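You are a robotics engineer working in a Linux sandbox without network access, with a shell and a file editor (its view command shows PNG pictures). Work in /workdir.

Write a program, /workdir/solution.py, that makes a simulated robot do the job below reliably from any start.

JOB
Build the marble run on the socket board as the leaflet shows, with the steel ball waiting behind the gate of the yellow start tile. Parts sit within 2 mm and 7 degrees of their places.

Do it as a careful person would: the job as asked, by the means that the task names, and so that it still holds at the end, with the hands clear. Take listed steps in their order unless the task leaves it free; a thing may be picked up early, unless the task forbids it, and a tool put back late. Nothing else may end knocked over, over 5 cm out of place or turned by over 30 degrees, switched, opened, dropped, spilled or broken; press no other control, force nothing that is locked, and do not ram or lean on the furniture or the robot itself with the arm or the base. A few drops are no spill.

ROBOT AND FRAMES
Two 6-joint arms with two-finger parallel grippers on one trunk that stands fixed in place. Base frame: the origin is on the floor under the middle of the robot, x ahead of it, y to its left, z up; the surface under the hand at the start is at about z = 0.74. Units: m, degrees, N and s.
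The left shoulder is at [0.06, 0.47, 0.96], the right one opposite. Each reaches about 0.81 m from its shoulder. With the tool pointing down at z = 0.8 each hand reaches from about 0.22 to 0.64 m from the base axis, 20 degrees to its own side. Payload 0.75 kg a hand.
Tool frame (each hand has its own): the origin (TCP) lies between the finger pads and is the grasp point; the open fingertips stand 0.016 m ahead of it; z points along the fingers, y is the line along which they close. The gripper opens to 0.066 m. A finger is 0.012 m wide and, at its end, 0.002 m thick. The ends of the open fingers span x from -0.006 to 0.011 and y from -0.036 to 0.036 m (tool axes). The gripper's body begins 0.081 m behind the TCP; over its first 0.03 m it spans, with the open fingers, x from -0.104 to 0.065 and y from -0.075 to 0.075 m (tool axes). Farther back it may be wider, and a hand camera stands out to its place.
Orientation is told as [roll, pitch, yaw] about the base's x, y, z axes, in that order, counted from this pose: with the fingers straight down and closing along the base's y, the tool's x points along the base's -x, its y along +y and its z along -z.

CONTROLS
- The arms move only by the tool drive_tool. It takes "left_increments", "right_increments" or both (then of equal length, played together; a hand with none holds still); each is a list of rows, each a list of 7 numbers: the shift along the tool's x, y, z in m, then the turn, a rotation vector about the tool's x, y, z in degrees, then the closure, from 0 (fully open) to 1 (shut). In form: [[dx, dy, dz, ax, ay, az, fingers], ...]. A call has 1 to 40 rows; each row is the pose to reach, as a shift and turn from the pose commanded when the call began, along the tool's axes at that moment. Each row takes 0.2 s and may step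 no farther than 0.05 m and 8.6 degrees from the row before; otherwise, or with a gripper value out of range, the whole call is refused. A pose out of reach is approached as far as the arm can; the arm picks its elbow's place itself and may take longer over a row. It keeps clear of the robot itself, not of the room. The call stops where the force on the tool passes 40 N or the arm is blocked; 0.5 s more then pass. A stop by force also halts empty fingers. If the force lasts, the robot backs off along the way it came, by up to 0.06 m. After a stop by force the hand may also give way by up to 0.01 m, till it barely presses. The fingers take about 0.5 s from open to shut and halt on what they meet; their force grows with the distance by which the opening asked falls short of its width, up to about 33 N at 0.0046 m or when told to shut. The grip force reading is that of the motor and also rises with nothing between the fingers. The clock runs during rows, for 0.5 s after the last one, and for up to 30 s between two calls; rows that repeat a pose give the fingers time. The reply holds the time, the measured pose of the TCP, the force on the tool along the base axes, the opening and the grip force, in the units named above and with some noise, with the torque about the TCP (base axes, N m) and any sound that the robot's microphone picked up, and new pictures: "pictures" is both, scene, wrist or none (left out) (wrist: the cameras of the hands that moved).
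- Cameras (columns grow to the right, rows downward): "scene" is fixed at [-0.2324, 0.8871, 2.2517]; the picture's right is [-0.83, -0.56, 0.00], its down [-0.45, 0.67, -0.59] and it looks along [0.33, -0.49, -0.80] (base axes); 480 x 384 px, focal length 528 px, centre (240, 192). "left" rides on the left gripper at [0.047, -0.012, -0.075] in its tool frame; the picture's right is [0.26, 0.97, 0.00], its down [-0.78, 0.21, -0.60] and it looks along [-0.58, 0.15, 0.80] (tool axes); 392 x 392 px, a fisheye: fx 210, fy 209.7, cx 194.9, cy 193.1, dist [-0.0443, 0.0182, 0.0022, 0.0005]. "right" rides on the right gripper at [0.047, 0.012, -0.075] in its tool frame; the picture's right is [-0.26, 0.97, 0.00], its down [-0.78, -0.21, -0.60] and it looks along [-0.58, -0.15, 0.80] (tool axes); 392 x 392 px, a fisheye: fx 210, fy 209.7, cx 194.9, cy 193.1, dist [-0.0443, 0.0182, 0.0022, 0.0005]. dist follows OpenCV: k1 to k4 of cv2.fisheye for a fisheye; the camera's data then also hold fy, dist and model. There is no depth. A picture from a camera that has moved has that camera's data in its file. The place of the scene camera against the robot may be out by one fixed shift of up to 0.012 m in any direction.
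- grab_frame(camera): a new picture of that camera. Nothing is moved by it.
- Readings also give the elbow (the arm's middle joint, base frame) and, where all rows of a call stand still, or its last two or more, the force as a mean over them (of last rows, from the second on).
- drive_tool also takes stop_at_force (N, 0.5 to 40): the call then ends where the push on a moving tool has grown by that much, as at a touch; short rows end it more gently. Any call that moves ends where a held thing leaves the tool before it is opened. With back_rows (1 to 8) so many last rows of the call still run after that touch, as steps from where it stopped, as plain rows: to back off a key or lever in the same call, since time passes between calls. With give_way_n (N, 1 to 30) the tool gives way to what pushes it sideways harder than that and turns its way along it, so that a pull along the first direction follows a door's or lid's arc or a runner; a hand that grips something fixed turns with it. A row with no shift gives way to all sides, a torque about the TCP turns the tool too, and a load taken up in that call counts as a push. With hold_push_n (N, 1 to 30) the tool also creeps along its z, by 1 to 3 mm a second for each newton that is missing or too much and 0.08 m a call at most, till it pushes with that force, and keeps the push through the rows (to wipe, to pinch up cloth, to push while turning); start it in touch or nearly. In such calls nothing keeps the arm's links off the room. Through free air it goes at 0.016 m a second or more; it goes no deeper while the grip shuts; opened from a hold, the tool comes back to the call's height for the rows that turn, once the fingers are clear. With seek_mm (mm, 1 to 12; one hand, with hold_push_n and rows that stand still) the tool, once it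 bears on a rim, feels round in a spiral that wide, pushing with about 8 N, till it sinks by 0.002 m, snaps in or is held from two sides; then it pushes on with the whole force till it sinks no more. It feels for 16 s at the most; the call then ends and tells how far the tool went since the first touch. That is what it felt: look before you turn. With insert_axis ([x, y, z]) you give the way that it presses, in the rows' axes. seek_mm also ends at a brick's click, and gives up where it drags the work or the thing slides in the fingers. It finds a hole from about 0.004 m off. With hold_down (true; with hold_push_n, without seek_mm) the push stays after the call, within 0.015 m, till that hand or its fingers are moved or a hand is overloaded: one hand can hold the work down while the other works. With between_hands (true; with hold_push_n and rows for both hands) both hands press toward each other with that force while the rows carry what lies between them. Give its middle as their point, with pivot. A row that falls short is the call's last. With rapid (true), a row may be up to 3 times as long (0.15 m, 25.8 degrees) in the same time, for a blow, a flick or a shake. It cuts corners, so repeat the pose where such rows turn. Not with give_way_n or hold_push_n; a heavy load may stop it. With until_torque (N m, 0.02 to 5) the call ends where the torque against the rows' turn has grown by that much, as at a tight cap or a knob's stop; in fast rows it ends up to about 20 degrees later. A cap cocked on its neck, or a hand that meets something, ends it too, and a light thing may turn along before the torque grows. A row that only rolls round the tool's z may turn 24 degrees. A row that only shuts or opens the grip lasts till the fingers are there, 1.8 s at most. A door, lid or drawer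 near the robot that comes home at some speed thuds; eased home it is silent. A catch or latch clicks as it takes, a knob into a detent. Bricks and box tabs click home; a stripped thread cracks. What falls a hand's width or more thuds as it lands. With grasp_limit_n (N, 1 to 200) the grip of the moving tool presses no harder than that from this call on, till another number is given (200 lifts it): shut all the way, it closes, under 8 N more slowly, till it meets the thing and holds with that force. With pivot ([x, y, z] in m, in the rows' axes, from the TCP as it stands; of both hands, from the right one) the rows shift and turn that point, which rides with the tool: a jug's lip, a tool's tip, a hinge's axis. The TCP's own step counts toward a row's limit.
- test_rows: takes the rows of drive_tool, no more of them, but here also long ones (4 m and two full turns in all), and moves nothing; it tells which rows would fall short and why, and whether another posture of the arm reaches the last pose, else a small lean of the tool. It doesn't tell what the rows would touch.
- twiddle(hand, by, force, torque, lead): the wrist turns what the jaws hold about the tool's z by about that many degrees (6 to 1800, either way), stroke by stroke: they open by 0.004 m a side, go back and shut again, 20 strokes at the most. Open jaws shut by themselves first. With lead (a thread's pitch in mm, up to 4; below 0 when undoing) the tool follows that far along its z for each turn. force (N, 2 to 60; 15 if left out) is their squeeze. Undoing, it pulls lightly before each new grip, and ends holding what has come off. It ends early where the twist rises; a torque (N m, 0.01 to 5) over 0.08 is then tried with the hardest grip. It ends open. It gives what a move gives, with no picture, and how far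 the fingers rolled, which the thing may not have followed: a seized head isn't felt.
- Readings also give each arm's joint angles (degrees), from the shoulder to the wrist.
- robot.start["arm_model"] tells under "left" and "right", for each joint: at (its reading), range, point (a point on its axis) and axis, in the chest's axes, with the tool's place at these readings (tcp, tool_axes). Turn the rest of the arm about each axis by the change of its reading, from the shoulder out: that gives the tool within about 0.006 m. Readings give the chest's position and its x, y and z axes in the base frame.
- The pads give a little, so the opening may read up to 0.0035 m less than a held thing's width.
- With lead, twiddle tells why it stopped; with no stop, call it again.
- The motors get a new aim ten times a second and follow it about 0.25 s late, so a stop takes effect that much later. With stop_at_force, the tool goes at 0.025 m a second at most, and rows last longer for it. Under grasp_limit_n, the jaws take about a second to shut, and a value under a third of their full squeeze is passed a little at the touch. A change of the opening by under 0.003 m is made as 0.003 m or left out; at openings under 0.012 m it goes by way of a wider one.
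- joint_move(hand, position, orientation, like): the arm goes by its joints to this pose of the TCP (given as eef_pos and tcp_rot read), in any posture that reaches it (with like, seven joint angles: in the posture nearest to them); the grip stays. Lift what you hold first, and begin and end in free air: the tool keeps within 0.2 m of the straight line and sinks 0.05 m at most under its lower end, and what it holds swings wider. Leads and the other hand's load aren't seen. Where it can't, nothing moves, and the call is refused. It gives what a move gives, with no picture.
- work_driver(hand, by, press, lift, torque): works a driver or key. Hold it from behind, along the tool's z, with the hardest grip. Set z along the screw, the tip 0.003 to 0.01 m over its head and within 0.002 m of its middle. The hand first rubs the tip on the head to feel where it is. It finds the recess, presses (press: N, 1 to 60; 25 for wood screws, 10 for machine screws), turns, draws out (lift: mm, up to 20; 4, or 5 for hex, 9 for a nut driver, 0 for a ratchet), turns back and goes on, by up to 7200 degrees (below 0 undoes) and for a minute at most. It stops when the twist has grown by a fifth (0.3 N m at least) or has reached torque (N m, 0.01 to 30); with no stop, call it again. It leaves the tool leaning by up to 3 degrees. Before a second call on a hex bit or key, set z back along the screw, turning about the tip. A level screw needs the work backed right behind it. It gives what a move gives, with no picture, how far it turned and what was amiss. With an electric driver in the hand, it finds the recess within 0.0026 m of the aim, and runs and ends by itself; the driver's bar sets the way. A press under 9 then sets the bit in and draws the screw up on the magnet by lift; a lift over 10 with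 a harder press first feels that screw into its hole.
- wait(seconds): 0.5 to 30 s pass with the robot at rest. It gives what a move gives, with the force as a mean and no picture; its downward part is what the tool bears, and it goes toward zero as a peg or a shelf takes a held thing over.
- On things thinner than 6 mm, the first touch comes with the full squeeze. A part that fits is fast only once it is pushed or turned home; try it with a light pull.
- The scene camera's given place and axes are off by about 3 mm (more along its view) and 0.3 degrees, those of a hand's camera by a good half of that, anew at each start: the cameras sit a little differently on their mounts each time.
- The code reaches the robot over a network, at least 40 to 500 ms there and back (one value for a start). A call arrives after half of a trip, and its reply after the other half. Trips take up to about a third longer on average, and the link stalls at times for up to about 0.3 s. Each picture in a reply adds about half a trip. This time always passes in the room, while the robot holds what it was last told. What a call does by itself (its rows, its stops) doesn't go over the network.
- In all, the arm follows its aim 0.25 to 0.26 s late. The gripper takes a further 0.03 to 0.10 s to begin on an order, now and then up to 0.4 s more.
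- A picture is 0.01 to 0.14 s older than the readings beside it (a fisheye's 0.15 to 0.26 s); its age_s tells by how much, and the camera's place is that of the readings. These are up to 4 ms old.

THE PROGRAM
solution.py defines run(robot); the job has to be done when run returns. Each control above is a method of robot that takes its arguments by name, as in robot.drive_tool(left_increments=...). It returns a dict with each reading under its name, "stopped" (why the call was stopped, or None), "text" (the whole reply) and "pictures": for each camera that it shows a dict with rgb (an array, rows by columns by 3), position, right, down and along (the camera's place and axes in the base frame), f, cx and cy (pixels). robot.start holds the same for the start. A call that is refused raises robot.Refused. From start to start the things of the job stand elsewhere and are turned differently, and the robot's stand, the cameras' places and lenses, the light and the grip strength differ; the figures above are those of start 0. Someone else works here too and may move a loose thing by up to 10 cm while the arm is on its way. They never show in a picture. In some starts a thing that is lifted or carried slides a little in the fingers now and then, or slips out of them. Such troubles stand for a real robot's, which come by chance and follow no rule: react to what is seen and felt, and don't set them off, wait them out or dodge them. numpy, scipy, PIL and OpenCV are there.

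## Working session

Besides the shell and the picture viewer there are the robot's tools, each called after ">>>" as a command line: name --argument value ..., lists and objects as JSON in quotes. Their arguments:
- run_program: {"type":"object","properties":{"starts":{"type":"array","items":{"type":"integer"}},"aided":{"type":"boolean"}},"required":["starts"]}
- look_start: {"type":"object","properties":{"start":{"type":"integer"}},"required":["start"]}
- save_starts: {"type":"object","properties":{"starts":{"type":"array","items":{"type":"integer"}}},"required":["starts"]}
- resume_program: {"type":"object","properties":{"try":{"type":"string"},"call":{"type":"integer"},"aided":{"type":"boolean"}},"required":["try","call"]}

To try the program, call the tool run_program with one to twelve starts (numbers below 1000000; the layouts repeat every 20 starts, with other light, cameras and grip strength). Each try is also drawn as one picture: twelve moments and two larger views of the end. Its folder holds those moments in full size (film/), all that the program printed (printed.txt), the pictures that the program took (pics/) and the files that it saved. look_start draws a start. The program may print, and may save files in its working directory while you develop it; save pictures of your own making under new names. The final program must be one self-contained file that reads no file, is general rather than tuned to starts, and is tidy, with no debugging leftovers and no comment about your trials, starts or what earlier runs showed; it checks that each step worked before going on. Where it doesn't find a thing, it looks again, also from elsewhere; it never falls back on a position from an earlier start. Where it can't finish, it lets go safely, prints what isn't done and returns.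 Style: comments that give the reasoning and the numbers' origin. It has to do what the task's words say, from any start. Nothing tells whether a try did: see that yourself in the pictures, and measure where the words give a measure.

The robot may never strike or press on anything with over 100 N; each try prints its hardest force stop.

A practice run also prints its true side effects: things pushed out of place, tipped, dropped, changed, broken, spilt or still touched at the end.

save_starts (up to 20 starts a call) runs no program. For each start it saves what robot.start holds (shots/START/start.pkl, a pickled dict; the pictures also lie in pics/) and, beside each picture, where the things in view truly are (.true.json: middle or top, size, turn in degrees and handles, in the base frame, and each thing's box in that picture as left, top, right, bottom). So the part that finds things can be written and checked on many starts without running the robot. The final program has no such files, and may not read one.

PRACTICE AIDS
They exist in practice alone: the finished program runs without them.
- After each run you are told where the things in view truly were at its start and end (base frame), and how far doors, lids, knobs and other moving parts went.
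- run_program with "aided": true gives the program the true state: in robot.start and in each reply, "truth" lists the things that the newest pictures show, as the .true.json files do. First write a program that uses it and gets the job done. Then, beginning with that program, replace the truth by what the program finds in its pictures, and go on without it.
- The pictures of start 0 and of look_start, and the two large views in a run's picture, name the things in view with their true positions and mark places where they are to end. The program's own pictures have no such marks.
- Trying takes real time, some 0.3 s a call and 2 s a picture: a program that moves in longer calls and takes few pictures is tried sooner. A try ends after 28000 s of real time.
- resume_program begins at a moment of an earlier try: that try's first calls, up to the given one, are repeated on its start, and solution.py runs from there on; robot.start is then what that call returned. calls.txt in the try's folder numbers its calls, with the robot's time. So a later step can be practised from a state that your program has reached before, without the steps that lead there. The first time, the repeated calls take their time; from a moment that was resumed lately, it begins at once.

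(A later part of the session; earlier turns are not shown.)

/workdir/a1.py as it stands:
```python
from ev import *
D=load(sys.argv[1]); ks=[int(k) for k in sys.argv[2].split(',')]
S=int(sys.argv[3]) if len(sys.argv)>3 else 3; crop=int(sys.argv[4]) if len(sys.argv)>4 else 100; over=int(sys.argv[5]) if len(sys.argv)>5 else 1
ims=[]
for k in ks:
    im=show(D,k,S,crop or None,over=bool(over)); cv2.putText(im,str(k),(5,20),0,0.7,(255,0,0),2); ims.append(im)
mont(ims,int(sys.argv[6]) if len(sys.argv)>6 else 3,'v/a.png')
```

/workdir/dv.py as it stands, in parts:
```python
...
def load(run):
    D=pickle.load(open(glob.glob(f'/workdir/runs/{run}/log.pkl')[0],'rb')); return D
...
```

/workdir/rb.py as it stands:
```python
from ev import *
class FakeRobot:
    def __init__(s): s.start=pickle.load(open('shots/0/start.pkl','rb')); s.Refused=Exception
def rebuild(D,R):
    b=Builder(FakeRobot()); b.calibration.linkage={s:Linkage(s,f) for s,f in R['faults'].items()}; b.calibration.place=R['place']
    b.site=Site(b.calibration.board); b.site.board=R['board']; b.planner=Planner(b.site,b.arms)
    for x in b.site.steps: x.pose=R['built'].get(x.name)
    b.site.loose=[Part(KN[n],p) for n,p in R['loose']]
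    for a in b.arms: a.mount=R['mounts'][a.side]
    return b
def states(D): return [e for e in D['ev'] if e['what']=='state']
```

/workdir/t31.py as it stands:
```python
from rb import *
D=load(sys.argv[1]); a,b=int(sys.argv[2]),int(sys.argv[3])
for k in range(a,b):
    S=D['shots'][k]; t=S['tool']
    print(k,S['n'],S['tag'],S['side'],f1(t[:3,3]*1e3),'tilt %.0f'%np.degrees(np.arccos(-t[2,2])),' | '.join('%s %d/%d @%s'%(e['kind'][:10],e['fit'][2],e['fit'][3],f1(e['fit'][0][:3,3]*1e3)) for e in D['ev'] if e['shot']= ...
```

View /workdir/v/a.png

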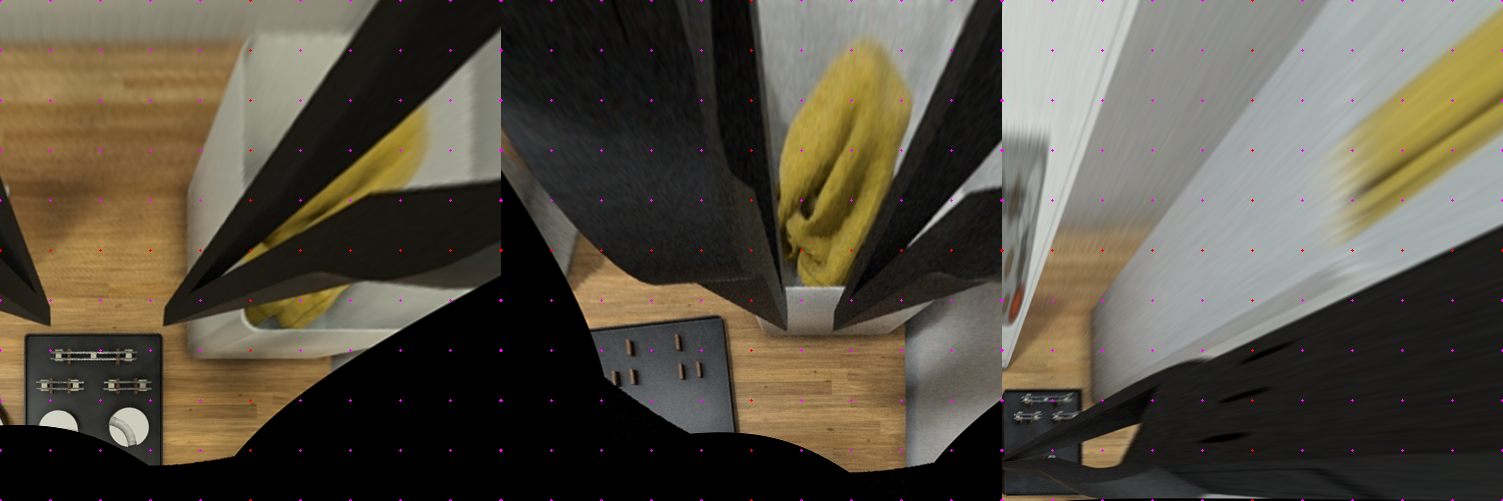

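```bash
cd /workdir && export OMP_NUM_THREADS=1 OPENBLAS_NUM_THREADS=1; python3 - <<'EOF'
from rb import *
D=load('025_start112')
for n,name,tag,k,o in D['log']:
    if 423<=n<=428 or 482<=n<=486: print(n,name,o['clock'],o.get('right_finger_gap'),o.get('right_gripper_force'),o.get('right_force'),[round(r[6],2) for r in k.get('right_increments',[])])
EOF
python3 a1.py 025_start112 117,118,124,130,131,104 3 70 1 3; python3 t31.py 025_start112 102 125 | cut -c1-200
```

```text
423 drive_tool 692.4 0.0199 0.1 [2.2, 0.2, -4.0] [0.7, 0.7, 0.7]
424 drive_tool 696.0 0.0199 0.1 [0.0, 0.2, 0.0] [0.7, 0.7, 0.7]
425 drive_tool 697.6 0.0199 0.2 [-3.4, -1.5, -0.3] [0.7, 0.7, 0.7, 0.7]
426 drive_tool 698.8 0.0154 22.7 [3.8, 3.1, 0.1] [1.0, 1.0]
427 drive_tool 700.0 0.0254 0.0 [2.0, 2.3, -1.1] [0.62, 0.62]
428 drive_tool 702.2 0.0254 0.0 [0.8, 0.3, -1.8] [0.62, 0.62, 0.62, 0.62, 0.62, 0.62, 0.62]
482 drive_tool 807.7 0.0197 0.0 [-5.0, -2.6, 0.3] [0.7, 0.7, 0.7]
483 drive_tool 809.3 0.0197 0.0 [1.3, -0.9, -0.9] [0.7, 0.7, 0.7, 0.7]
484 drive_tool 810.4 0.011 22.2 [-0.9, 0.8, 0.9] [1.0, 1.0]
485 drive_tool 812.0 0.011 22.2 [4.4, 2.8, -1.0] [1.0, 1.0, 1.0, 1.0]
102 361 ('the rail from tower 1 to 2', 'pick') right [452.3 -343.0 791.3] tilt 0 short trac 44/63 @[452.4 -346.1 779.4]
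103 363 ('the rail from tower 1 to 2', 'put_down') right [310.4 -27.8 780.1] tilt 1 short trac 43/63 @[310.5 -31.0 768.0]
104 372 ('the rail from tower 1 to 2', 'approach') left [307.2 -26.6 778.1] tilt 5 short trac 29/76 @[310.9 -25.2 745.4]
105 377 ('recover372', 'find_board') left [419.3 78.2 950.9] tilt 21 
106 381 ('recover372', 'check') right [457.7 -56.8 803.8] tilt 9 white bend 70/71 @[504.1 -24.8 767.7] | orange cat 61/61 @[405.4 -92.5 757.4] | short trac 54/64 @[454.0 -59.8 768.2]
107 386 ('recover372', 'check') left [497.1 71.8 816.7] tilt 16 white bend 76/79 @[490.2 155.6 787.0] | white bend 62/62 @[504.7 -24.3 767.0] | long track 78/96 @[497.3 65.9 782.4]
108 388 ('recover372', 'check') left [384.1 204.2 839.3] tilt 0 yellow sta 86/92 @[380.6 206.8 797.0]
109 393 ('the rail from tower 1 to 2', 'find') right [355.9 -269.5 906.6] tilt 10 short trac 32/65 @[457.2 -92.8 754.8] | short trac 23/34 @[458.9 -90.7 760.0] | short trac 31/42 @[365.1 -66.0 752.8] 
110 395 ('the rail from tower 1 to 2', 'find') right [494.3 -269.0 906.3] tilt 10 short trac 10/20 @[469.6 -75.2 765.6] | short trac 18/36 @[468.1 -80.9 772.9] | short trac 22/44 @[484.7 -184.8 750.6]
111 397 ('the rail from tower 1 to 2', 'find') right [308.7 -32.0 907.5] tilt 10 short trac 35/76 @[385.0 166.1 759.2] | short trac 39/76 @[383.9 166.1 761.3] | short trac 65/76 @[307.9 27.9 748.9]
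112 401 ('the rail from tower 1 to 2', 'approach') left [307.8 31.5 785.1] tilt 1 short trac 63/76 @[309.6 28.7 744.8]
113 406 ('the rail from tower 1 to 2', 'pick') left [310.0 31.6 777.9] tilt 0 short trac 53/63 @[310.1 28.1 765.1]
114 408 ('the rail from tower 1 to 2', 'insert') left [440.3 179.0 831.1] tilt 9 short trac 43/65 @[435.5 181.4 818.8] | yellow sta 71/73 @[381.2 206.7 797.0] | white bend 21/21 @[490.4 155.1 786.9]
115 412 ('the rail from tower 1 to 2', 'insert') left [440.2 178.5 813.4] tilt 9 short trac 40/65 @[435.5 181.0 801.2] | yellow sta 60/61 @[381.1 206.8 797.3] | white bend 31/33 @[490.3 155.4 787.4]
116 415 ('the rail from tower 1 to 2', 'check') left [439.7 178.5 834.0] tilt 9 yellow sta 82/83 @[381.2 206.7 797.0] | white bend 69/71 @[490.2 155.3 787.0] | short trac 50/68 @[435.5 180.9 797.0]
117 420 ('the ball behind the gate', 'approach') right [340.1 -302.9 791.2] tilt 0 steel ball 20/24 @[339.0 -301.3 757.0]
118 422 ('the ball behind the gate', 'approach') right [359.0 -326.0 792.0] tilt 0 steel ball 23/24 @[338.7 -301.2 756.9]
119 431 ('recover426', 'find_board') right [420.3 -81.6 967.7] tilt 23 
120 435 ('recover426', 'check') left [439.2 179.7 829.7] tilt 9 yellow sta 77/78 @[381.2 206.8 797.2] | white bend 69/71 @[490.2 155.5 787.3] | short trac 56/68 @[435.3 180.9 798.6]
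121 440 ('recover426', 'check') right [455.6 -56.9 801.1] tilt 9 white bend 69/70 @[504.1 -24.6 767.8] | orange cat 64/64 @[405.3 -92.4 757.6] | short trac 56/64 @[454.0 -59.8 767.9]
122 445 ('recover426', 'check') left [496.5 70.7 815.6] tilt 16 white bend 79/80 @[490.3 155.6 787.4] | white bend 62/62 @[504.7 -24.1 767.3] | long track 78/96 @[497.2 66.2 782.6]
123 450 ('the ball behind the gate', 'find') right [356.1 -269.2 906.3] tilt 10 steel ball 23/24 @[338.2 -302.2 757.0]
124 452 ('the ball behind the gate', 'approach') right [340.7 -303.1 791.6] tilt 0 steel ball 11/24 @[339.4 -301.8 757.0]Traceback (most recent call last):
  File "<stdin>", line 4, in <module>
KeyError: 'clock'
```

View /workdir/v/a.png

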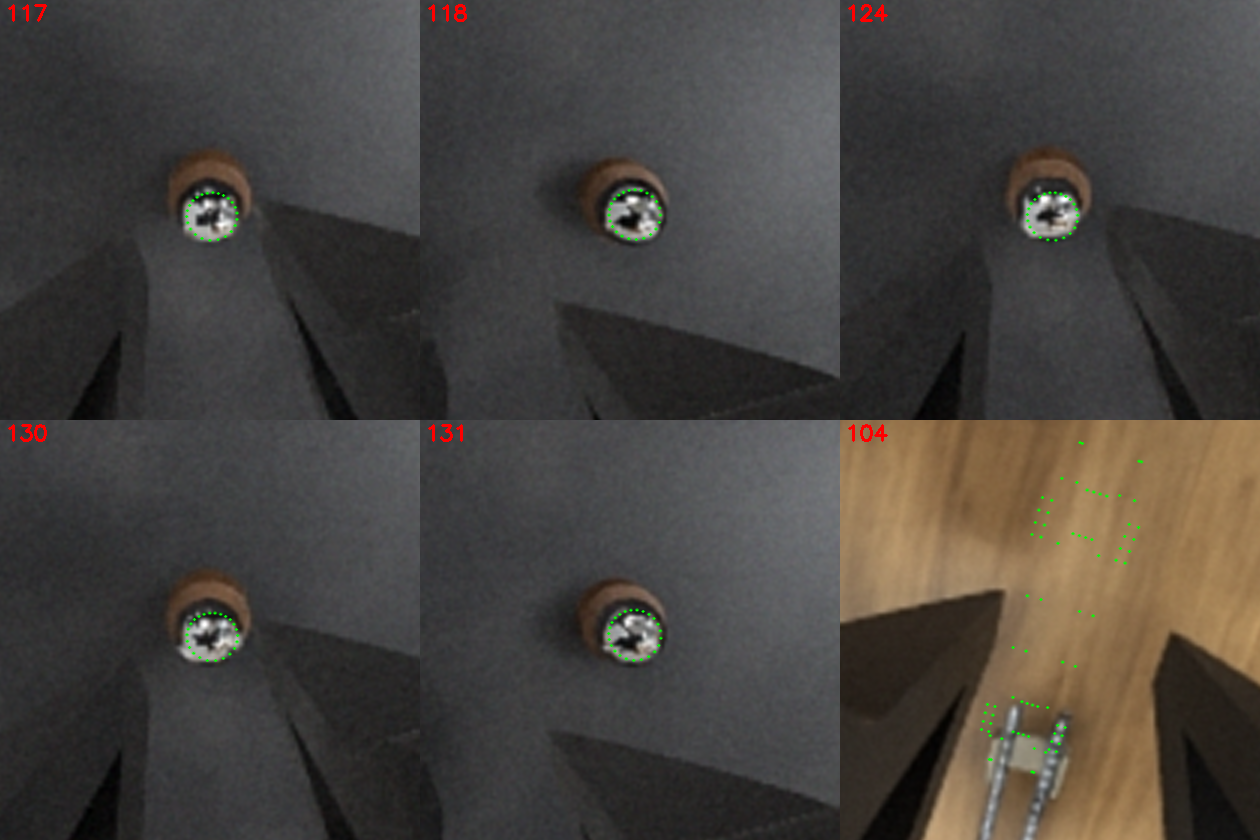

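```bash
cd /workdir && ls && wc -l src/* && cat build.sh
```

```text
X.pkl
a1.py
a2.py
a3.py
a4.py
a5.py
a6.py
a7.py
build.sh
c8.py
cal0.pkl
dev.py
dv.py
e1.py
e2.py
ed.py
ev.py
geo.py
kin.py
lib.py
m1.py
m2.py
m3.py
m4.py
m5.py
mont.py
mv.py
o1.txt
o2.txt
old
p1.py
pics
rb.py
res.py
resume.py
runs
shots
solution.py
src
start0
t1.py
t10.py
t11.py
t12.py
t13.py
t14.py
t15.py
t16.py
t17.py
t18.py
t19.py
t2.py
t20.py
t21.py
t22.py
t23.py
t24.py
t25.py
t26.py
t27.py
t28.py
t29.py
t3.py
t30.py
t31.py
t32.py
t33.py
t34.py
t35.py
t36.py
t37.py
t4.py
t5.py
t6.py
t7.py
t8.py
t9.py
v
vis.py
x3.py
x4.py
xlib.py
  100 src/10_geometry.py
  113 src/20_linkage.py
  226 src/30_pictures.py
   85 src/35_hand.py
  110 src/40_board.py
  445 src/45_parts.py
  184 src/50_arm.py
  187 src/55_site.py
  104 src/60_plan.py
  437 src/70_job.py
 1991 total
#!/bin/bash
# build.sh [extra files]: lib.py = src only; solution.py = src + extras
cd /workdir; cat src/*.py > lib.py; cat lib.py "$@" > solution.py
```

```bash
cd /workdir && cat src/55_site* 
```

```text
# --------------------------------------------------------------------------
# The run as the leaflet shows it, and what is known to stand where
# --------------------------------------------------------------------------

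TRAY_Z = TABLE_Z + 4 * MM

# The corners of the board in the ball's order: risers, tile, and the tile's turn that points its pockets along the run.
TOWERS = ((4, START, 60), (3, BEND, 180), (1, BEND, 120), (0, CATCH, -60))


class Step:
    """One part of the run: its kind, and the earlier steps that it rests on."""

    def __init__(self, name, kind, rests_on=(), nominal=None):
        self.name, self.kind, self.rests_on, self.nominal = name, kind, rests_on, nominal
        self.pose = None   # in the board's axes, once it has been seen in its place
        self.tries = 0     # parts that have been brought to its seat

    def seat(self):
        """Where it belongs, in the board's axes, going by how the parts under it came to lie."""
        under = [step.pose for step in self.rests_on]
        if self.kind is BALL:
            return under[0] @ shift(-8.5 * MM, 0, 15.5 * MM)
        if isinstance(self.kind, Rail):
            # The rods' ends lie on the pockets' floors, 4.6 mm up and 26.7 mm from each tile's middle.
            ends = []
            for step, other in zip(self.rests_on, under[::-1]):
                pockets = [carry(step.pose @ turn("z", port * DEG), (26.7 * MM, 0, 4.6 * MM)) for port in step.kind.ports]
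                ends.append(min(pockets, key=lambda pocket: norm(pocket - other[:3, 3])))
            x, y, z = ends[1] - ends[0]
            return level(*np.mean(ends, 0), np.arctan2(y, x)) @ turn("y", -np.arctan2(z, np.hypot(x, y)))
        if not under:
            return self.nominal
        # Each socket has some play; aiming halfway back to the true line keeps a tower from drifting.
        return between(self.nominal, shift(z=STOREY) @ RISER.turned_like(under[0], self.nominal), 0.5)


def leaflet_steps(board):
    """Risers, tiles, rails, ball; within each the far ones first, so that the hand need not reach over them."""
    def remoteness(step):
        spot = carry(board, np.mean([s.nominal[:3, 3] for s in step.rests_on], 0) if step.nominal is None
                     else step.nominal[:3, 3])
        return -round(min(norm((spot - shoulder(side))[:2]) for side in SIDE), 3)

    risers, tiles = [], []
    for number, (corner, (count, kind, yaw)) in enumerate(zip(CORNERS, TOWERS), 1):
        under = ()
        for storey in range(count):
            risers.append(Step(f"riser {storey + 1} of tower {number}", RISER, under, level(*corner[:2], storey * STOREY)))
            under = (risers[-1],)
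        tiles.append(Step(f"the {kind.name} of tower {number}", kind, under, level(*corner[:2], count * STOREY, yaw * DEG)))
    rails = [Step(f"the rail from tower {k + 1} to {k + 2}", kind, tiles[k:k + 2])
             for k, kind in enumerate((SHORT_RAIL, LONG_RAIL, SHORT_RAIL))]
    ball = Step("the ball behind the gate", BALL, tiles[:1])
    return [step for group in (risers, tiles, rails) for step in sorted(group, key=remoteness)] + [ball]


class Part:
    """A part that is not built in."""

    def __init__(self, kind, pose):
        self.kind, self.pose = kind, pose
        self.held = self.taken_at = None   # in the fingers: its pose in the tool's axes, and where the tool took it


class Site:
    """The board, the run on it so far, and the loose parts."""

    def __init__(self, board):
        self.board = board
        self.steps = leaflet_steps(board)
        self.loose = []
        self.lost = []   # parts that were loose before a trouble and have not been seen again

    def built(self):
        return [step for step in self.steps if step.pose is not None]

    def next_step(self):
        return next((step for step in self.steps if step.pose is None), None)

    def carried_by(self, step):
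        return [other for other in self.built() if step in other.rests_on]

    def is_covered(self, step):
        """Whether a part rests on a step, in its place or askew."""
        seat = self.board @ step.seat()
        lying = [part for part in self.loose if apart(part.pose, seat) < (part.kind.size + 30) * MM]
        return bool(self.carried_by(step) or isinstance(step.kind, Disc) and lying)

    def solids(self, but=None):
        """Everything but the board, less one part or step."""
        things = [(part.kind, part.pose) for part in self.loose if part is not but]
        things += [(step.kind, self.board @ step.pose) for step in self.built() if step is not but]
        return [solid for kind, pose in things for solid in kind.solids(pose)]

    def is_clear(self, points, beside, above, but=None, floor=TABLE_Z, leaflet=True):
        """For each set of points (sets, points, 3): whether all keep their distance from everything."""
        sockets = carry(self.board, SOCKETS)
        x, y, z = np.moveaxis(points, -1, 0)
        z = z - above
        # The leaflet is about as wide as 0.5 m, stands 4 cm or more behind the board and leans back by 17 degrees.
        wall = sockets[:, 0].max() + BOARD_MARGIN + 0.04 + 0.3 * (z - TABLE_Z) if leaflet else np.inf
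        clear = (z > floor) & ((x < wall) | (np.abs(y - self.board[1, 3]) > 0.26))
        for middle, radius, _, high in [Solid(p[:2], BOARD_MARGIN, TABLE_Z, p[2]) for p in sockets] + self.solids(but):
            clear &= (z > high) | ((x - middle[0]) ** 2 + (y - middle[1]) ** 2 > (radius + beside) ** 2)
        return clear.all(1)

    def hand_is_clear(self, tools, gap, but=None, floor=TABLE_Z):
        """The fingertips may just touch what they stand over; the farther from them, the more room is kept."""
        points = hand_points(gap)
        room = ramp(PINCH[2, 3] - points[:, 2], 0, 60 * MM)
        return self.is_clear(carry(tools, points), (3 + 7 * room) * MM, (-0.7 + 9 * room) * MM, but, floor)

    def track_board(self, shot, near=(0, 0, 0)):
        """Fit the board and its towers' tops to a picture, truest at a point of the board's axes.

        This follows the board as it gets nudged, and takes out what the calibration has left.
        """
        tops = [step for step in self.built() if isinstance(step.kind, Disc)
                and not any(isinstance(other.kind, Disc) for other in self.carried_by(step))]
        anchor = shift(*near)
        edges = joined([SOCKET_EDGES] + [step.kind.edges(eye_of(shot, self.board @ step.pose)).at(step.pose) for step in tops])
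        edges = edges.at(inv(anchor))
        guess = self.board @ anchor
        fit = fit_edges(shot.behind(self.solids()), level(*guess[:3, 3], yaw_of(guess)),
                        edges[norm(edges.points, axis=1) < 0.17], slack(3, 0.7, 0.15, 0.7), (6, 4, 3, 2, 1.5))
        if fit.shown >= 20:
            if not fit.holds(0.55):
                raise Trouble("the board is not where it was")
            self.board = fit.pose @ inv(anchor)
        return fit

    def track_tile(self, shot, step, *slacks):
        """Note how a built tile has shifted and turned in its tower's play; False if the picture doesn't tell."""
        fit = locate(shot.behind(self.solids(but=step)), step.kind, self.board @ step.pose, *slacks)
        if not fit.holds(0.82, 33):
            return False
        moved = inv(self.board @ step.pose) @ fit.pose
        step.pose = step.pose @ level(*moved[:2, 3], 0, yaw_of(moved))
        return True

    def track_seat(self, shot, step):
        """A step's seat as a picture shows it."""
        self.track_board(shot, step.seat()[:3, 3])
        for under in step.rests_on:
            if isinstance(under.kind, Tile):
                self.track_tile(shot, under, slack(0.15, 0.1, 0.1, 0.5), slack(1, 0.1, 0.1, 2.5))
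        return self.board @ step.seat()

    def is_over_board(self, pose):
        return norm(carry(self.board, SOCKETS)[:, :2] - pose[:2, 3], axis=1).min() < BOARD_MARGIN

    def scan(self, shot, kinds):
        """Add the loose parts of these kinds that a picture from high up shows."""
        for kind in kinds:
            if self.missing(kind) > 0:
                for guess in itertools.islice(spot(shot.behind(self.solids()), kind, TABLE_Z + kind.laid_out), 15):
                    pose = self.identify(shot, kind, guess) if self.missing(kind) > 0 else None
                    if pose is not None:
                        self.loose.append(Part(kind, pose))
                        self.lost = [part for part in self.lost
                                     if part.kind is not kind or self.missing(kind) > 0 and apart(part.pose, pose) > 0.02]

    def identify(self, shot, kind, guess):
        """The pose of a part that isn't known yet, near a guess; None if there is no such part."""
        on_board = shot.along_sight(guess, BOARD_Z - PEG / 2 + kind.stands)
        if self.is_over_board(on_board):
            guess = on_board
        if any(norm(guess[:2, 3] - solid.middle) < solid.radius + 9 * MM for solid in self.solids()):
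            return None
        yaw = 60 if isinstance(kind, Disc) else 2
        whole = len(kind.edges(eye_of(shot, guess)).points)
        for loose in slack(3, 3, 1.5, yaw), slack(4, 6, 10, yaw):
            fit = locate(shot.behind(self.solids()), kind, guess, loose)
            # On the tray, half of the long rail is much like a short one, and a rail's plate like the ball.
            distinct = stands_out(shot, kind, fit.pose) > kind.distinct[guess is on_board]
            if distinct and fit.holds(kind.sure, (kind.sure - 0.1) * whole):
                # Taken to lie too high, it costs a second look; too low, the hand would run into it.
                return shot.along_sight(fit.pose, max(fit.pose[2, 3], guess[2, 3] - 2 * MM))
        return None

    def missing(self, kind):
        """How many more parts of a kind the run needs than are known."""
        needed = sum(step.kind is kind and step.pose is None for step in self.steps)
        return needed - sum(part.kind is kind for part in self.loose)
```

```bash
cd /workdir && cat src/70_job*
```

```text
# --------------------------------------------------------------------------
# The job
# --------------------------------------------------------------------------

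SAFE_Z = TABLE_Z + 0.15   # a TCP at this height keeps the hand and its load over the finished run
PARKING = {"left": (0.31, 0.59, 0.96), "right": (0.34, -0.41, 0.96)}   # clear of the other arm and of the view of the run
MOST_CARRIES = 70         # the 16 parts take up to about 26, counting those to places in between
MOST_REPEATS = 4          # of the same trouble at the same step


class Builder:
    def __init__(self, robot):
        self.calibration = Calibration()
        self.arms = [Arm(robot, side, self.calibration) for side in ("right", "left")]
        self.busy = list(self.arms)   # the arms that are not parked
        self.site = self.planner = None
        self.load = None              # the part in the fingers

    # Getting about

    def rise(self, arm):
        """Go straight up out of the work."""
        if arm.tool[2, 3] < SAFE_Z - 0.01:
            arm.move(shift(z=SAFE_Z - arm.tool[2, 3]) @ arm.tool)

    def park(self, arm):
        self.rise(arm)
        spot = PARKING[arm.side]
        arm.swing(arm.linkage.solve(tool_pose(spot, bearing(arm.side, spot))))
        self.busy.remove(arm)

    def engage(self, arm):
        """Only one arm is over the table at a time."""
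        for other in list(self.busy):
            if other is not arm:
                self.park(other)
        self.busy = [arm]

    def travel(self, arm, goal):
        """Go to a pose near the work, as low as is safe, since a part that slips from a low hand stays upright."""
        self.engage(arm)
        points, load = hand_points(arm.gap), self.load
        if load:
            points = np.r_[points, carry(load.held, load.kind.hull)]
        start = arm.tool
        for height in np.arange(min(start[2, 3], goal[2, 3]), SAFE_Z + 0.05, 0.01):
            up, over = (shift(z=max(0, height - pose[2, 3])) @ pose for pose in (start, goal))
            path = arm.sweep(up, over, 0.15 if load else 0.25)
            tools = np.array([arm.linkage.tool(q) for q in path])
            # On the way the joints trail their commands by up to a centimetre.
            if self.site.is_clear(carry(tools, points), 15 * MM, 11 * MM, load, TRAY_Z, leaflet=False).all():
                break
        rising = arm.straight(start, up, 0.1) if up[2, 3] > start[2, 3] else []
        sinking = arm.straight(over, goal, 0.1) if over[2, 3] > goal[2, 3] else []
        arm.follow(rising + rising[-1:] + path + path[-1:] + sinking)

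    @staticmethod
    def reachable_view(arm, spot, twist, tilt, roll=0.0):
        """A tool pose at the spot, twisted from the arm's bearing; drawn back or righted as the arm needs, or None."""
        heading = bearing(arm.side, spot)
        changes = sorted(itertools.product(range(25), range(9)), key=lambda change: change[0] + 2 * change[1])
        for back, righted in changes:
            position = spot - 0.01 * back * np.array([np.cos(heading), np.sin(heading), 0])
            pose = tool_pose(position, heading + twist, tilt - 5 * DEG * righted, roll)
            if arm.can_reach(pose, 2 * DEG):
                return pose
        return None

    # Finding things

    def find_board(self, arm, built=()):
        """Find the board from high up, trying several poses."""
        self.engage(arm)
        self.rise(arm)
        s = SIDE[arm.side]
        for x, y, z, tilt in ((0.42, 0.08, 0.96, 22), (0.36, 0.1, 1.0, 10), (0.46, 0.2, 0.98, 25), (0.38, -0.02, 1.0, 30)):
            arm.swing(arm.linkage.solve(tool_pose((x, s * y, z), -s * 15 * DEG, tilt * DEG)))
            fit = search_board(arm.look(), built)
            if fit:
                return fit
        raise Trouble("the socket board was not found")

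    def calibrate(self, arm):
        """Look at the board from postures like those of the work, the first of them well above it."""
        fit = self.find_board(arm)
        mount = find_mount(arm.side, [arm.picture, arm.robot.start["pictures"][arm.side]], arm.gap)
        fit = fit._replace(pose=arm.tool @ mount @ inv(arm.tool @ arm.mount) @ fit.pose)
        arm.mount = mount
        s, missed = SIDE[arm.side], 0
        self.note_board(arm, fit)
        middle = self.calibration.board[:3, 3]
        for forward, out, up, twist, tilt, roll in (
                (0.0, 0.08, 0.12, 20, 15, 0), (-0.01, 0.12, 0.06, -50, 0, 0), (-0.02, 0.1, 0.05, 90, 0, 0),
                (0.0, 0.03, 0.05, 0, 33, 0), (0.03, 0.09, 0.04, 30, 15, -15), (-0.14, 0.22, 0.07, 0, 15, 0)):
            pose = self.reachable_view(arm, middle + (forward, s * out, up), s * twist * DEG, tilt * DEG, s * roll * DEG)
            if pose is None:
                continue
            arm.follow(arm.sweep(arm.tool, pose))
            fit = fit_edges(arm.look(), self.calibration.board, SOCKET_EDGES, slack(10, 10, 3, 3), (10, 7, 5, 3, 2, 1.5))
            if fit.holds(0.8, 60):
                self.note_board(arm, fit)
            elif (missed := missed + 1) > 1:
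                raise Trouble("the board is not where it was")

    def note_board(self, arm, fit):
        self.calibration.add(arm.side, arm.q, fit)
        # Six errors of one standard deviation each come to 2.5.
        if self.calibration.worst_miss() > 15:
            raise Trouble("the board has moved between two pictures")

    def survey_views(self, step):
        """Yield pictures from high up: two of the tray of a step's part, then of all the table, the likeliest places first.

        The fingers leave a band of about 0.12 by 0.25 m free in each.  The trays stand 0.33 m to each side of the board.
        """
        site = self.site
        tray = [site.board[:2, 3] + (x, 0.33 if step.kind is RISER else -0.33) for x in (-0.09, 0.05)]
        likely = [part.pose[:2, 3] for part in site.lost if part.kind is step.kind]
        likely += [(site.board @ step.seat())[:2, 3]] * (step.tries > 0)
        table = itertools.product(np.arange(0.29, 0.6, 0.1), np.arange(-0.5, 0.51, 0.2))
        for x, y in tray + likely[-3:] + sorted(table, key=lambda spot: norm(np.array(likely or tray) - spot, axis=1).min()):
            arm, spot = self.arms[int(y > 0)], np.array([x, y, BOARD_Z + 0.15])
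            view = self.reachable_view(arm, spot, -bearing(arm.side, spot), 10 * DEG)
            if view is not None and site.hand_is_clear(view[None], FULL_GAP)[0]:
                self.engage(arm)
                self.rise(arm)
                arm.closure = 0.0
                arm.follow(arm.sweep(arm.tool, view))
                yield arm.look()

    def find(self, step):
        """The loose parts for a step.  All that lies on their tray is noted, so that the fingers keep off it."""
        site, kind = self.site, step.kind
        if site.missing(kind) > 0:
            neighbours = [other for other in KINDS if (other is RISER) == (kind is RISER)]
            for number, shot in enumerate(self.survey_views(step)):
                site.scan(shot, neighbours)
                if all(site.missing(other) <= 0 for other in (neighbours if number < 1 else [kind])):
                    break
        parts = [part for part in site.loose if part.kind is kind]
        if not parts:
            # What doesn't show from high up may yet show from close by.
            parts = [part for part in site.lost if part.kind is kind][-1:]
            site.lost = [part for part in site.lost if part not in parts]
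            site.loose += parts
        if not parts:
            raise Trouble(f"no {kind.name} was found")
        # One that lies on the board or close by would be in the way.
        return [part for part in parts if apart(part.pose, site.board) < 0.19] or parts

    def sight(self, shot, part):
        """A loose part's pose, close to where it was last seen; a slight lean is more likely the picture's than its own."""
        lean, yaw = (2, 10) if isinstance(part.kind, Disc) else (0.5, 3)
        fit = locate(shot.behind(self.site.solids(part)), part.kind, part.pose, slack(3, 1.5, lean, yaw), slack(5, 5, 10, 2 * yaw))
        if not fit.holds(part.kind.likely):
            raise Trouble(f"the {part.kind.name} is no longer where it was seen")
        return fit.pose if lean_of(fit.pose) > 4 * DEG else level(*fit.pose[:3, 3], yaw_of(fit.pose))

    def range_ball(self, arm, shot, ball):
        """The ball is too small to tell its height by its size; a second line of sight tells it to about 1 mm."""
        hover = arm.tool
        views = [hover @ shift(-15 * MM, side * 26 * MM) for side in (-1, 1)]
        views = [view for view in views if arm.can_reach(view) and self.site.hand_is_clear(view[None], arm.gap, ball)[0]]
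        if views:
            arm.move(views[0])
            second = arm.look()
            seen = self.sight(second, ball)
            height = min(np.arange(TABLE_Z + 4 * MM, TABLE_Z + 35 * MM, 0.25 * MM),
                         key=lambda z: apart(shot.along_sight(ball.pose, z), second.along_sight(seen, z)))
            # If that about agrees with where it was thought to lie, the two are equally good.
            agrees = abs(height - ball.pose[2, 3]) < 4 * MM
            ball.pose = shot.along_sight(ball.pose, (height + ball.pose[2, 3]) / 2 if agrees else height)
            arm.move(hover)

    def sight_load(self, arm, shot, fresh=False):
        """See how the part sits in the fingers now."""
        part = self.load
        if not part.kind.fills(arm.gap):
            raise Trouble(f"the {part.kind.name} has slipped out")
        # The ball mirrors the black fingers, and can't slide far without falling.
        if part.kind is not BALL:
            fit = locate_held(shot, part.kind, arm.tool, part.held, fresh)
            if not fit.holds(part.kind.likely - 0.1):
                raise Trouble(f"the {part.kind.name} is not seen in the fingers")
            part.held = inv(arm.tool) @ fit.pose
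        part.pose = arm.tool @ part.held

    # Carrying one part

    def approach(self, parts, step):
        """Hover over a part as last seen from there, and return the plan for it."""
        looked = None
        for _ in range(5):
            leg = self.planner.best_leg(parts, self.site.board @ step.seat())
            part, arm, kind = leg.part, leg.arm, leg.part.kind
            hover = shift(z=HOVER) @ part.pose @ leg.grip
            if looked is arm and apart(hover, arm.tool) < 12 * MM and angle_between(hover, arm.tool) < 12 * DEG:
                return leg
            arm.closure = 1 - kind.opening / FULL_GAP
            self.travel(arm, hover)
            shot = arm.look()
            part.pose = self.sight(shot, part)
            if kind is BALL:
                self.range_ball(arm, shot, part)
            parts, looked = [part], arm
        raise Trouble(f"the {kind.name} does not stay put")

    @staticmethod
    def straddle(arm, kind, grip):
        """Bring the open fingers down beside a part."""
        # Just over the part the fingers are centred, so that neither comes down on it.
        entry = drawn_back(grip, 11 * MM)
        arm.move(entry, speed=0.06)
        if np.abs(to_step(inv(entry @ PINCH) @ arm.tool @ PINCH)[:2]).max() > 1.3 * MM:
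            arm.line_up(PINCH, entry @ PINCH, slack(0.8, 1, 3, 3), -1 * MM, tries=5)
        arm.move(grip, speed=0.04)
        # A finger that meets the part well before the other shoves it, and rolls a rail over.
        if abs((inv(grip @ PINCH) @ arm.tool @ PINCH)[1, 3]) > 1.0 * MM:
            arm.line_up(PINCH, grip @ PINCH, slack(0.55, 1, 3, 3) * (4, 1, 1, 1, 1, 1), 0, tries=4)
        for _ in range(2):
            high = (arm.tool @ PINCH - grip @ PINCH)[2, 3]
            if abs(high) > 1.0 * MM:
                arm.lower(high)
        if (arm.tool @ PINCH - grip @ PINCH)[2, 3] > 4 * MM:
            raise Trouble(f"the fingers do not get down beside the {kind.name}")

    def pick(self, leg):
        """Take the part and lift it."""
        part, arm, kind = leg.part, leg.arm, leg.part.kind
        self.straddle(arm, kind, part.pose @ leg.grip)
        part.held, part.taken_at = inv(arm.tool) @ part.pose, arm.tool
        arm.set_gap(0)
        if not kind.fills(arm.gap):
            raise Trouble(f"the fingers missed the {kind.name}")
        self.load = part
        arm.move(shift(z=HOVER) @ arm.tool, speed=0.06)
        self.sight_load(arm, arm.look(), fresh=True)

    def put_down(self, leg):
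        """Leave the part at a place in between; there a millimetre more or less doesn't matter."""
        part, arm = leg.part, leg.arm
        self.travel(arm, shift(z=HOVER) @ leg.goal @ inv(part.held))
        self.sight_load(arm, arm.look())
        arm.move(shift(z=2.5 * MM) @ leg.goal @ inv(part.held), speed=0.04)
        arm.lower((arm.tool @ part.held - leg.goal)[2, 3] - 0.5 * MM)
        part.pose = level(*(arm.tool @ part.held)[:2, 3], leg.goal[2, 3], yaw_of(arm.tool @ part.held))
        self.let_go(arm)

    def insert(self, leg, step):
        """Line the part up over its seat and let it drop in.

        Pushed down in the fingers, a part goes in only if it is right to half a millimetre, and
        may shove the loose board; let go just over its seat, it finds its way from 2 mm off.
        """
        part, arm, kind, site = leg.part, leg.arm, leg.part.kind, self.site
        way = inv(site.board @ step.seat()) @ leg.goal
        above = kind.guided + kind.width / 2 * np.sin(lean_of(way)) - kind.drop + 3.5 * MM
        step.tries += 1
        self.travel(arm, shift(z=HOVER) @ leg.goal @ inv(part.held))
        for attempt in range(9):
            shot = arm.look()
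            self.sight_load(arm, shot)
            goal = shift(z=kind.drop) @ site.track_seat(shot.behind(kind.solids(part.pose)), step) @ way
            miss = to_step(inv(goal) @ part.pose)
            high = (part.pose - goal)[2, 3]
            if high < kind.within[2] and norm(np.delete(miss / kind.within, 2)) < 2 + 0.3 * attempt:
                self.let_go(arm)
                return
            if high > 10 * MM or norm(miss[:2]) > 4 * MM or norm(miss[3:]) > 6 * DEG:
                if high < above:
                    arm.lower(high - above)
                arm.move(shift(z=above) @ goal @ inv(part.held), speed=0.05)
            arm.line_up(part.held, goal, kind.within, above)
            arm.lower((arm.tool @ part.held - goal)[2, 3])
        raise Trouble(f"the {kind.name} does not line up with its seat")

    def let_go(self, arm):
        arm.set_gap(self.load.kind.opening)
        self.load = None
        arm.move(drawn_back(arm.tool, HOVER), speed=0.05)

    def check(self, arm, step):
        """Look at a step's seat, and count the step as built if its part sits there; returns the part's fit, if it is seen."""
        site, kind = self.site, step.kind
        shot = arm.look()
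        step.pose = None
        seat = site.track_seat(shot.behind(kind.solids(site.board @ step.seat())), step)
        fit = locate(shot.behind(site.solids()), kind, seat, kind.play, slack(4, 4, 10, 60 if isinstance(kind, Disc) else 4))
        seat = kind.turned_like(seat, fit.pose)
        miss = to_step(inv(seat) @ fit.pose)
        # At an empty seat about 40 % of the edges match by chance, and more where the fit is free to roam.
        if fit.holds(0.6) and kind.sits(miss):
            step.pose = inv(site.board) @ seat @ level(miss[0], miss[1], 0, miss[5])
        elif not fit.holds(kind.likely + 0.05) or miss[2] < -6 * MM and isinstance(kind, Disc):   # the riser under it
            return None
        return fit

    def carry(self, step):
        """Take a part to a step's seat, or on its way there."""
        leg = self.approach(self.find(step), step)
        self.pick(leg)
        if not leg.final:
            self.put_down(leg)
            return
        self.insert(leg, step)
        self.site.loose.remove(leg.part)
        self.check(leg.arm, step)
        if step.pose is None:
            self.examine(step, [leg.arm.tool])

    # Putting things right

    def examine(self, step, views=()):
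        """Check a step from close by, and from up to three sides before giving it up."""
        views, askew = list(views), []
        while len(views) < 3:
            arm, view = self.planner.view(step.kind, self.site.board @ step.seat(), views)
            views.append(view)
            arm.closure = 1 - step.kind.opening / FULL_GAP
            self.travel(arm, view)
            fit = self.check(arm, step)
            if step.pose is not None:
                return
            askew += [fit] if fit else []
        if askew:
            print(f"{step.name}: it lies askew")
            self.site.loose.append(Part(step.kind, max(askew, key=lambda fit: 2 * fit.matched - fit.shown).pose))

    def straighten(self, step):
        """Look at a tile, and turn it back if a rail has twisted it; each socket of its tower has 4 degrees of play."""
        site, kind = self.site, step.kind
        arm, grip = self.planner.grip_in_place(step)
        arm.closure = 1 - kind.opening / FULL_GAP
        for attempt in range(4):
            self.travel(arm, shift(z=HOVER) @ site.board @ step.pose @ grip)
            shot = arm.look()
            site.track_board(shot, step.pose[:3, 3])
            seen = site.track_tile(shot, step, slack(1, 0.3, 0.3, 5))
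            twist = yaw_of(inv(step.nominal) @ step.pose)
            if not seen or abs(twist) < (4.5 + 0.5 * attempt) * DEG:
                return
            if attempt < 3:
                tile = site.board @ step.pose
                self.straddle(arm, kind, tile @ grip)
                arm.set_gap(0)
                arm.move(tile @ turn("z", -twist) @ inv(tile) @ arm.tool, speed=0.02)
                arm.set_gap(kind.opening)
                arm.move(shift(z=HOVER) @ arm.tool, speed=0.05)
                step.pose = step.pose @ turn("z", -twist)
        print(f"{step.name}: it stays twisted by {twist / DEG:.0f} degrees")

    def inspect(self):
        """Check each part that has none on it, from the top down, and the seat that a part was last brought to."""
        for step in reversed(self.site.steps):
            if step.tries and all(under.pose is not None for under in step.rests_on) and not self.site.is_covered(step):
                self.examine(step)

    def free_hands(self):
        """Put what is still held back where it was taken, open the fingers and get clear."""
        for arm in self.busy:
            if self.load and self.load.kind.fills(arm.gap):
                try:
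                    arm.move(shift(z=HOVER / 2) @ arm.tool, speed=0.05)
                    self.travel(arm, shift(z=HOVER) @ self.load.taken_at)
                    arm.move(shift(z=2 * MM) @ self.load.taken_at, speed=0.03)
                except Trouble as trouble:
                    print(f"Putting the {self.load.kind.name} back: {trouble}")
            if self.load:
                self.load.pose, self.load = self.load.taken_at @ self.load.held, None
            arm.set_gap(min(FULL_GAP, arm.gap + 10 * MM))
            self.rise(arm)

    def recover(self):
        """Whatever went wrong, anything may have moved: find the board, check the run, and forget the loose parts."""
        site = self.site
        self.free_hands()
        site.lost, site.loose = site.lost + site.loose, []
        board = self.find_board(self.busy[0], [(step.kind, step.pose) for step in site.built()]).pose
        site.board = level(*board[:2, 3], self.calibration.board[2, 3], yaw_of(board))
        site.track_board(self.busy[0].shot())
        self.inspect()

    # The whole job

    def prepare(self):
        self.calibration.reset()
        for arm in self.arms:
            self.calibrate(arm)
        self.site = Site(self.calibration.board)
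        self.planner = Planner(self.site, self.arms)

    def build(self):
        troubles, troubled = Counter(), False
        for _ in range(MOST_CARRIES):
            try:
                if self.site is None:
                    self.prepare()
                elif troubled:
                    self.recover()
                troubled = False
                if self.site.next_step():
                    self.carry(self.site.next_step())
                if not self.site.next_step():
                    for step in self.site.steps:
                        if isinstance(step.kind, Tile):
                            self.straighten(step)
                    self.inspect()
                if not self.site.next_step():
                    return
            except Trouble as trouble:
                print(f"Trouble: {trouble}")
                troubled = True
                key = str(trouble), self.site and self.site.next_step()
                troubles[key] += 1
                if troubles[key] == MOST_REPEATS:
                    return

    def finish(self):
        """Leave the hands empty and clear of the table, and tell what is missing."""
        try:
            self.free_hands()
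            for arm in list(self.busy):
                self.park(arm)
        except Trouble as trouble:
            print(f"The hands may not be clear: {trouble}")
        if self.site is None:
            print("Not done: nothing is built")
        elif self.site.next_step():
            print("Not done: " + "; ".join(step.name for step in self.site.steps if step.pose is None))


def run(robot):
    builder = Builder(robot)
    try:
        builder.build()
    finally:
        builder.finish()
```

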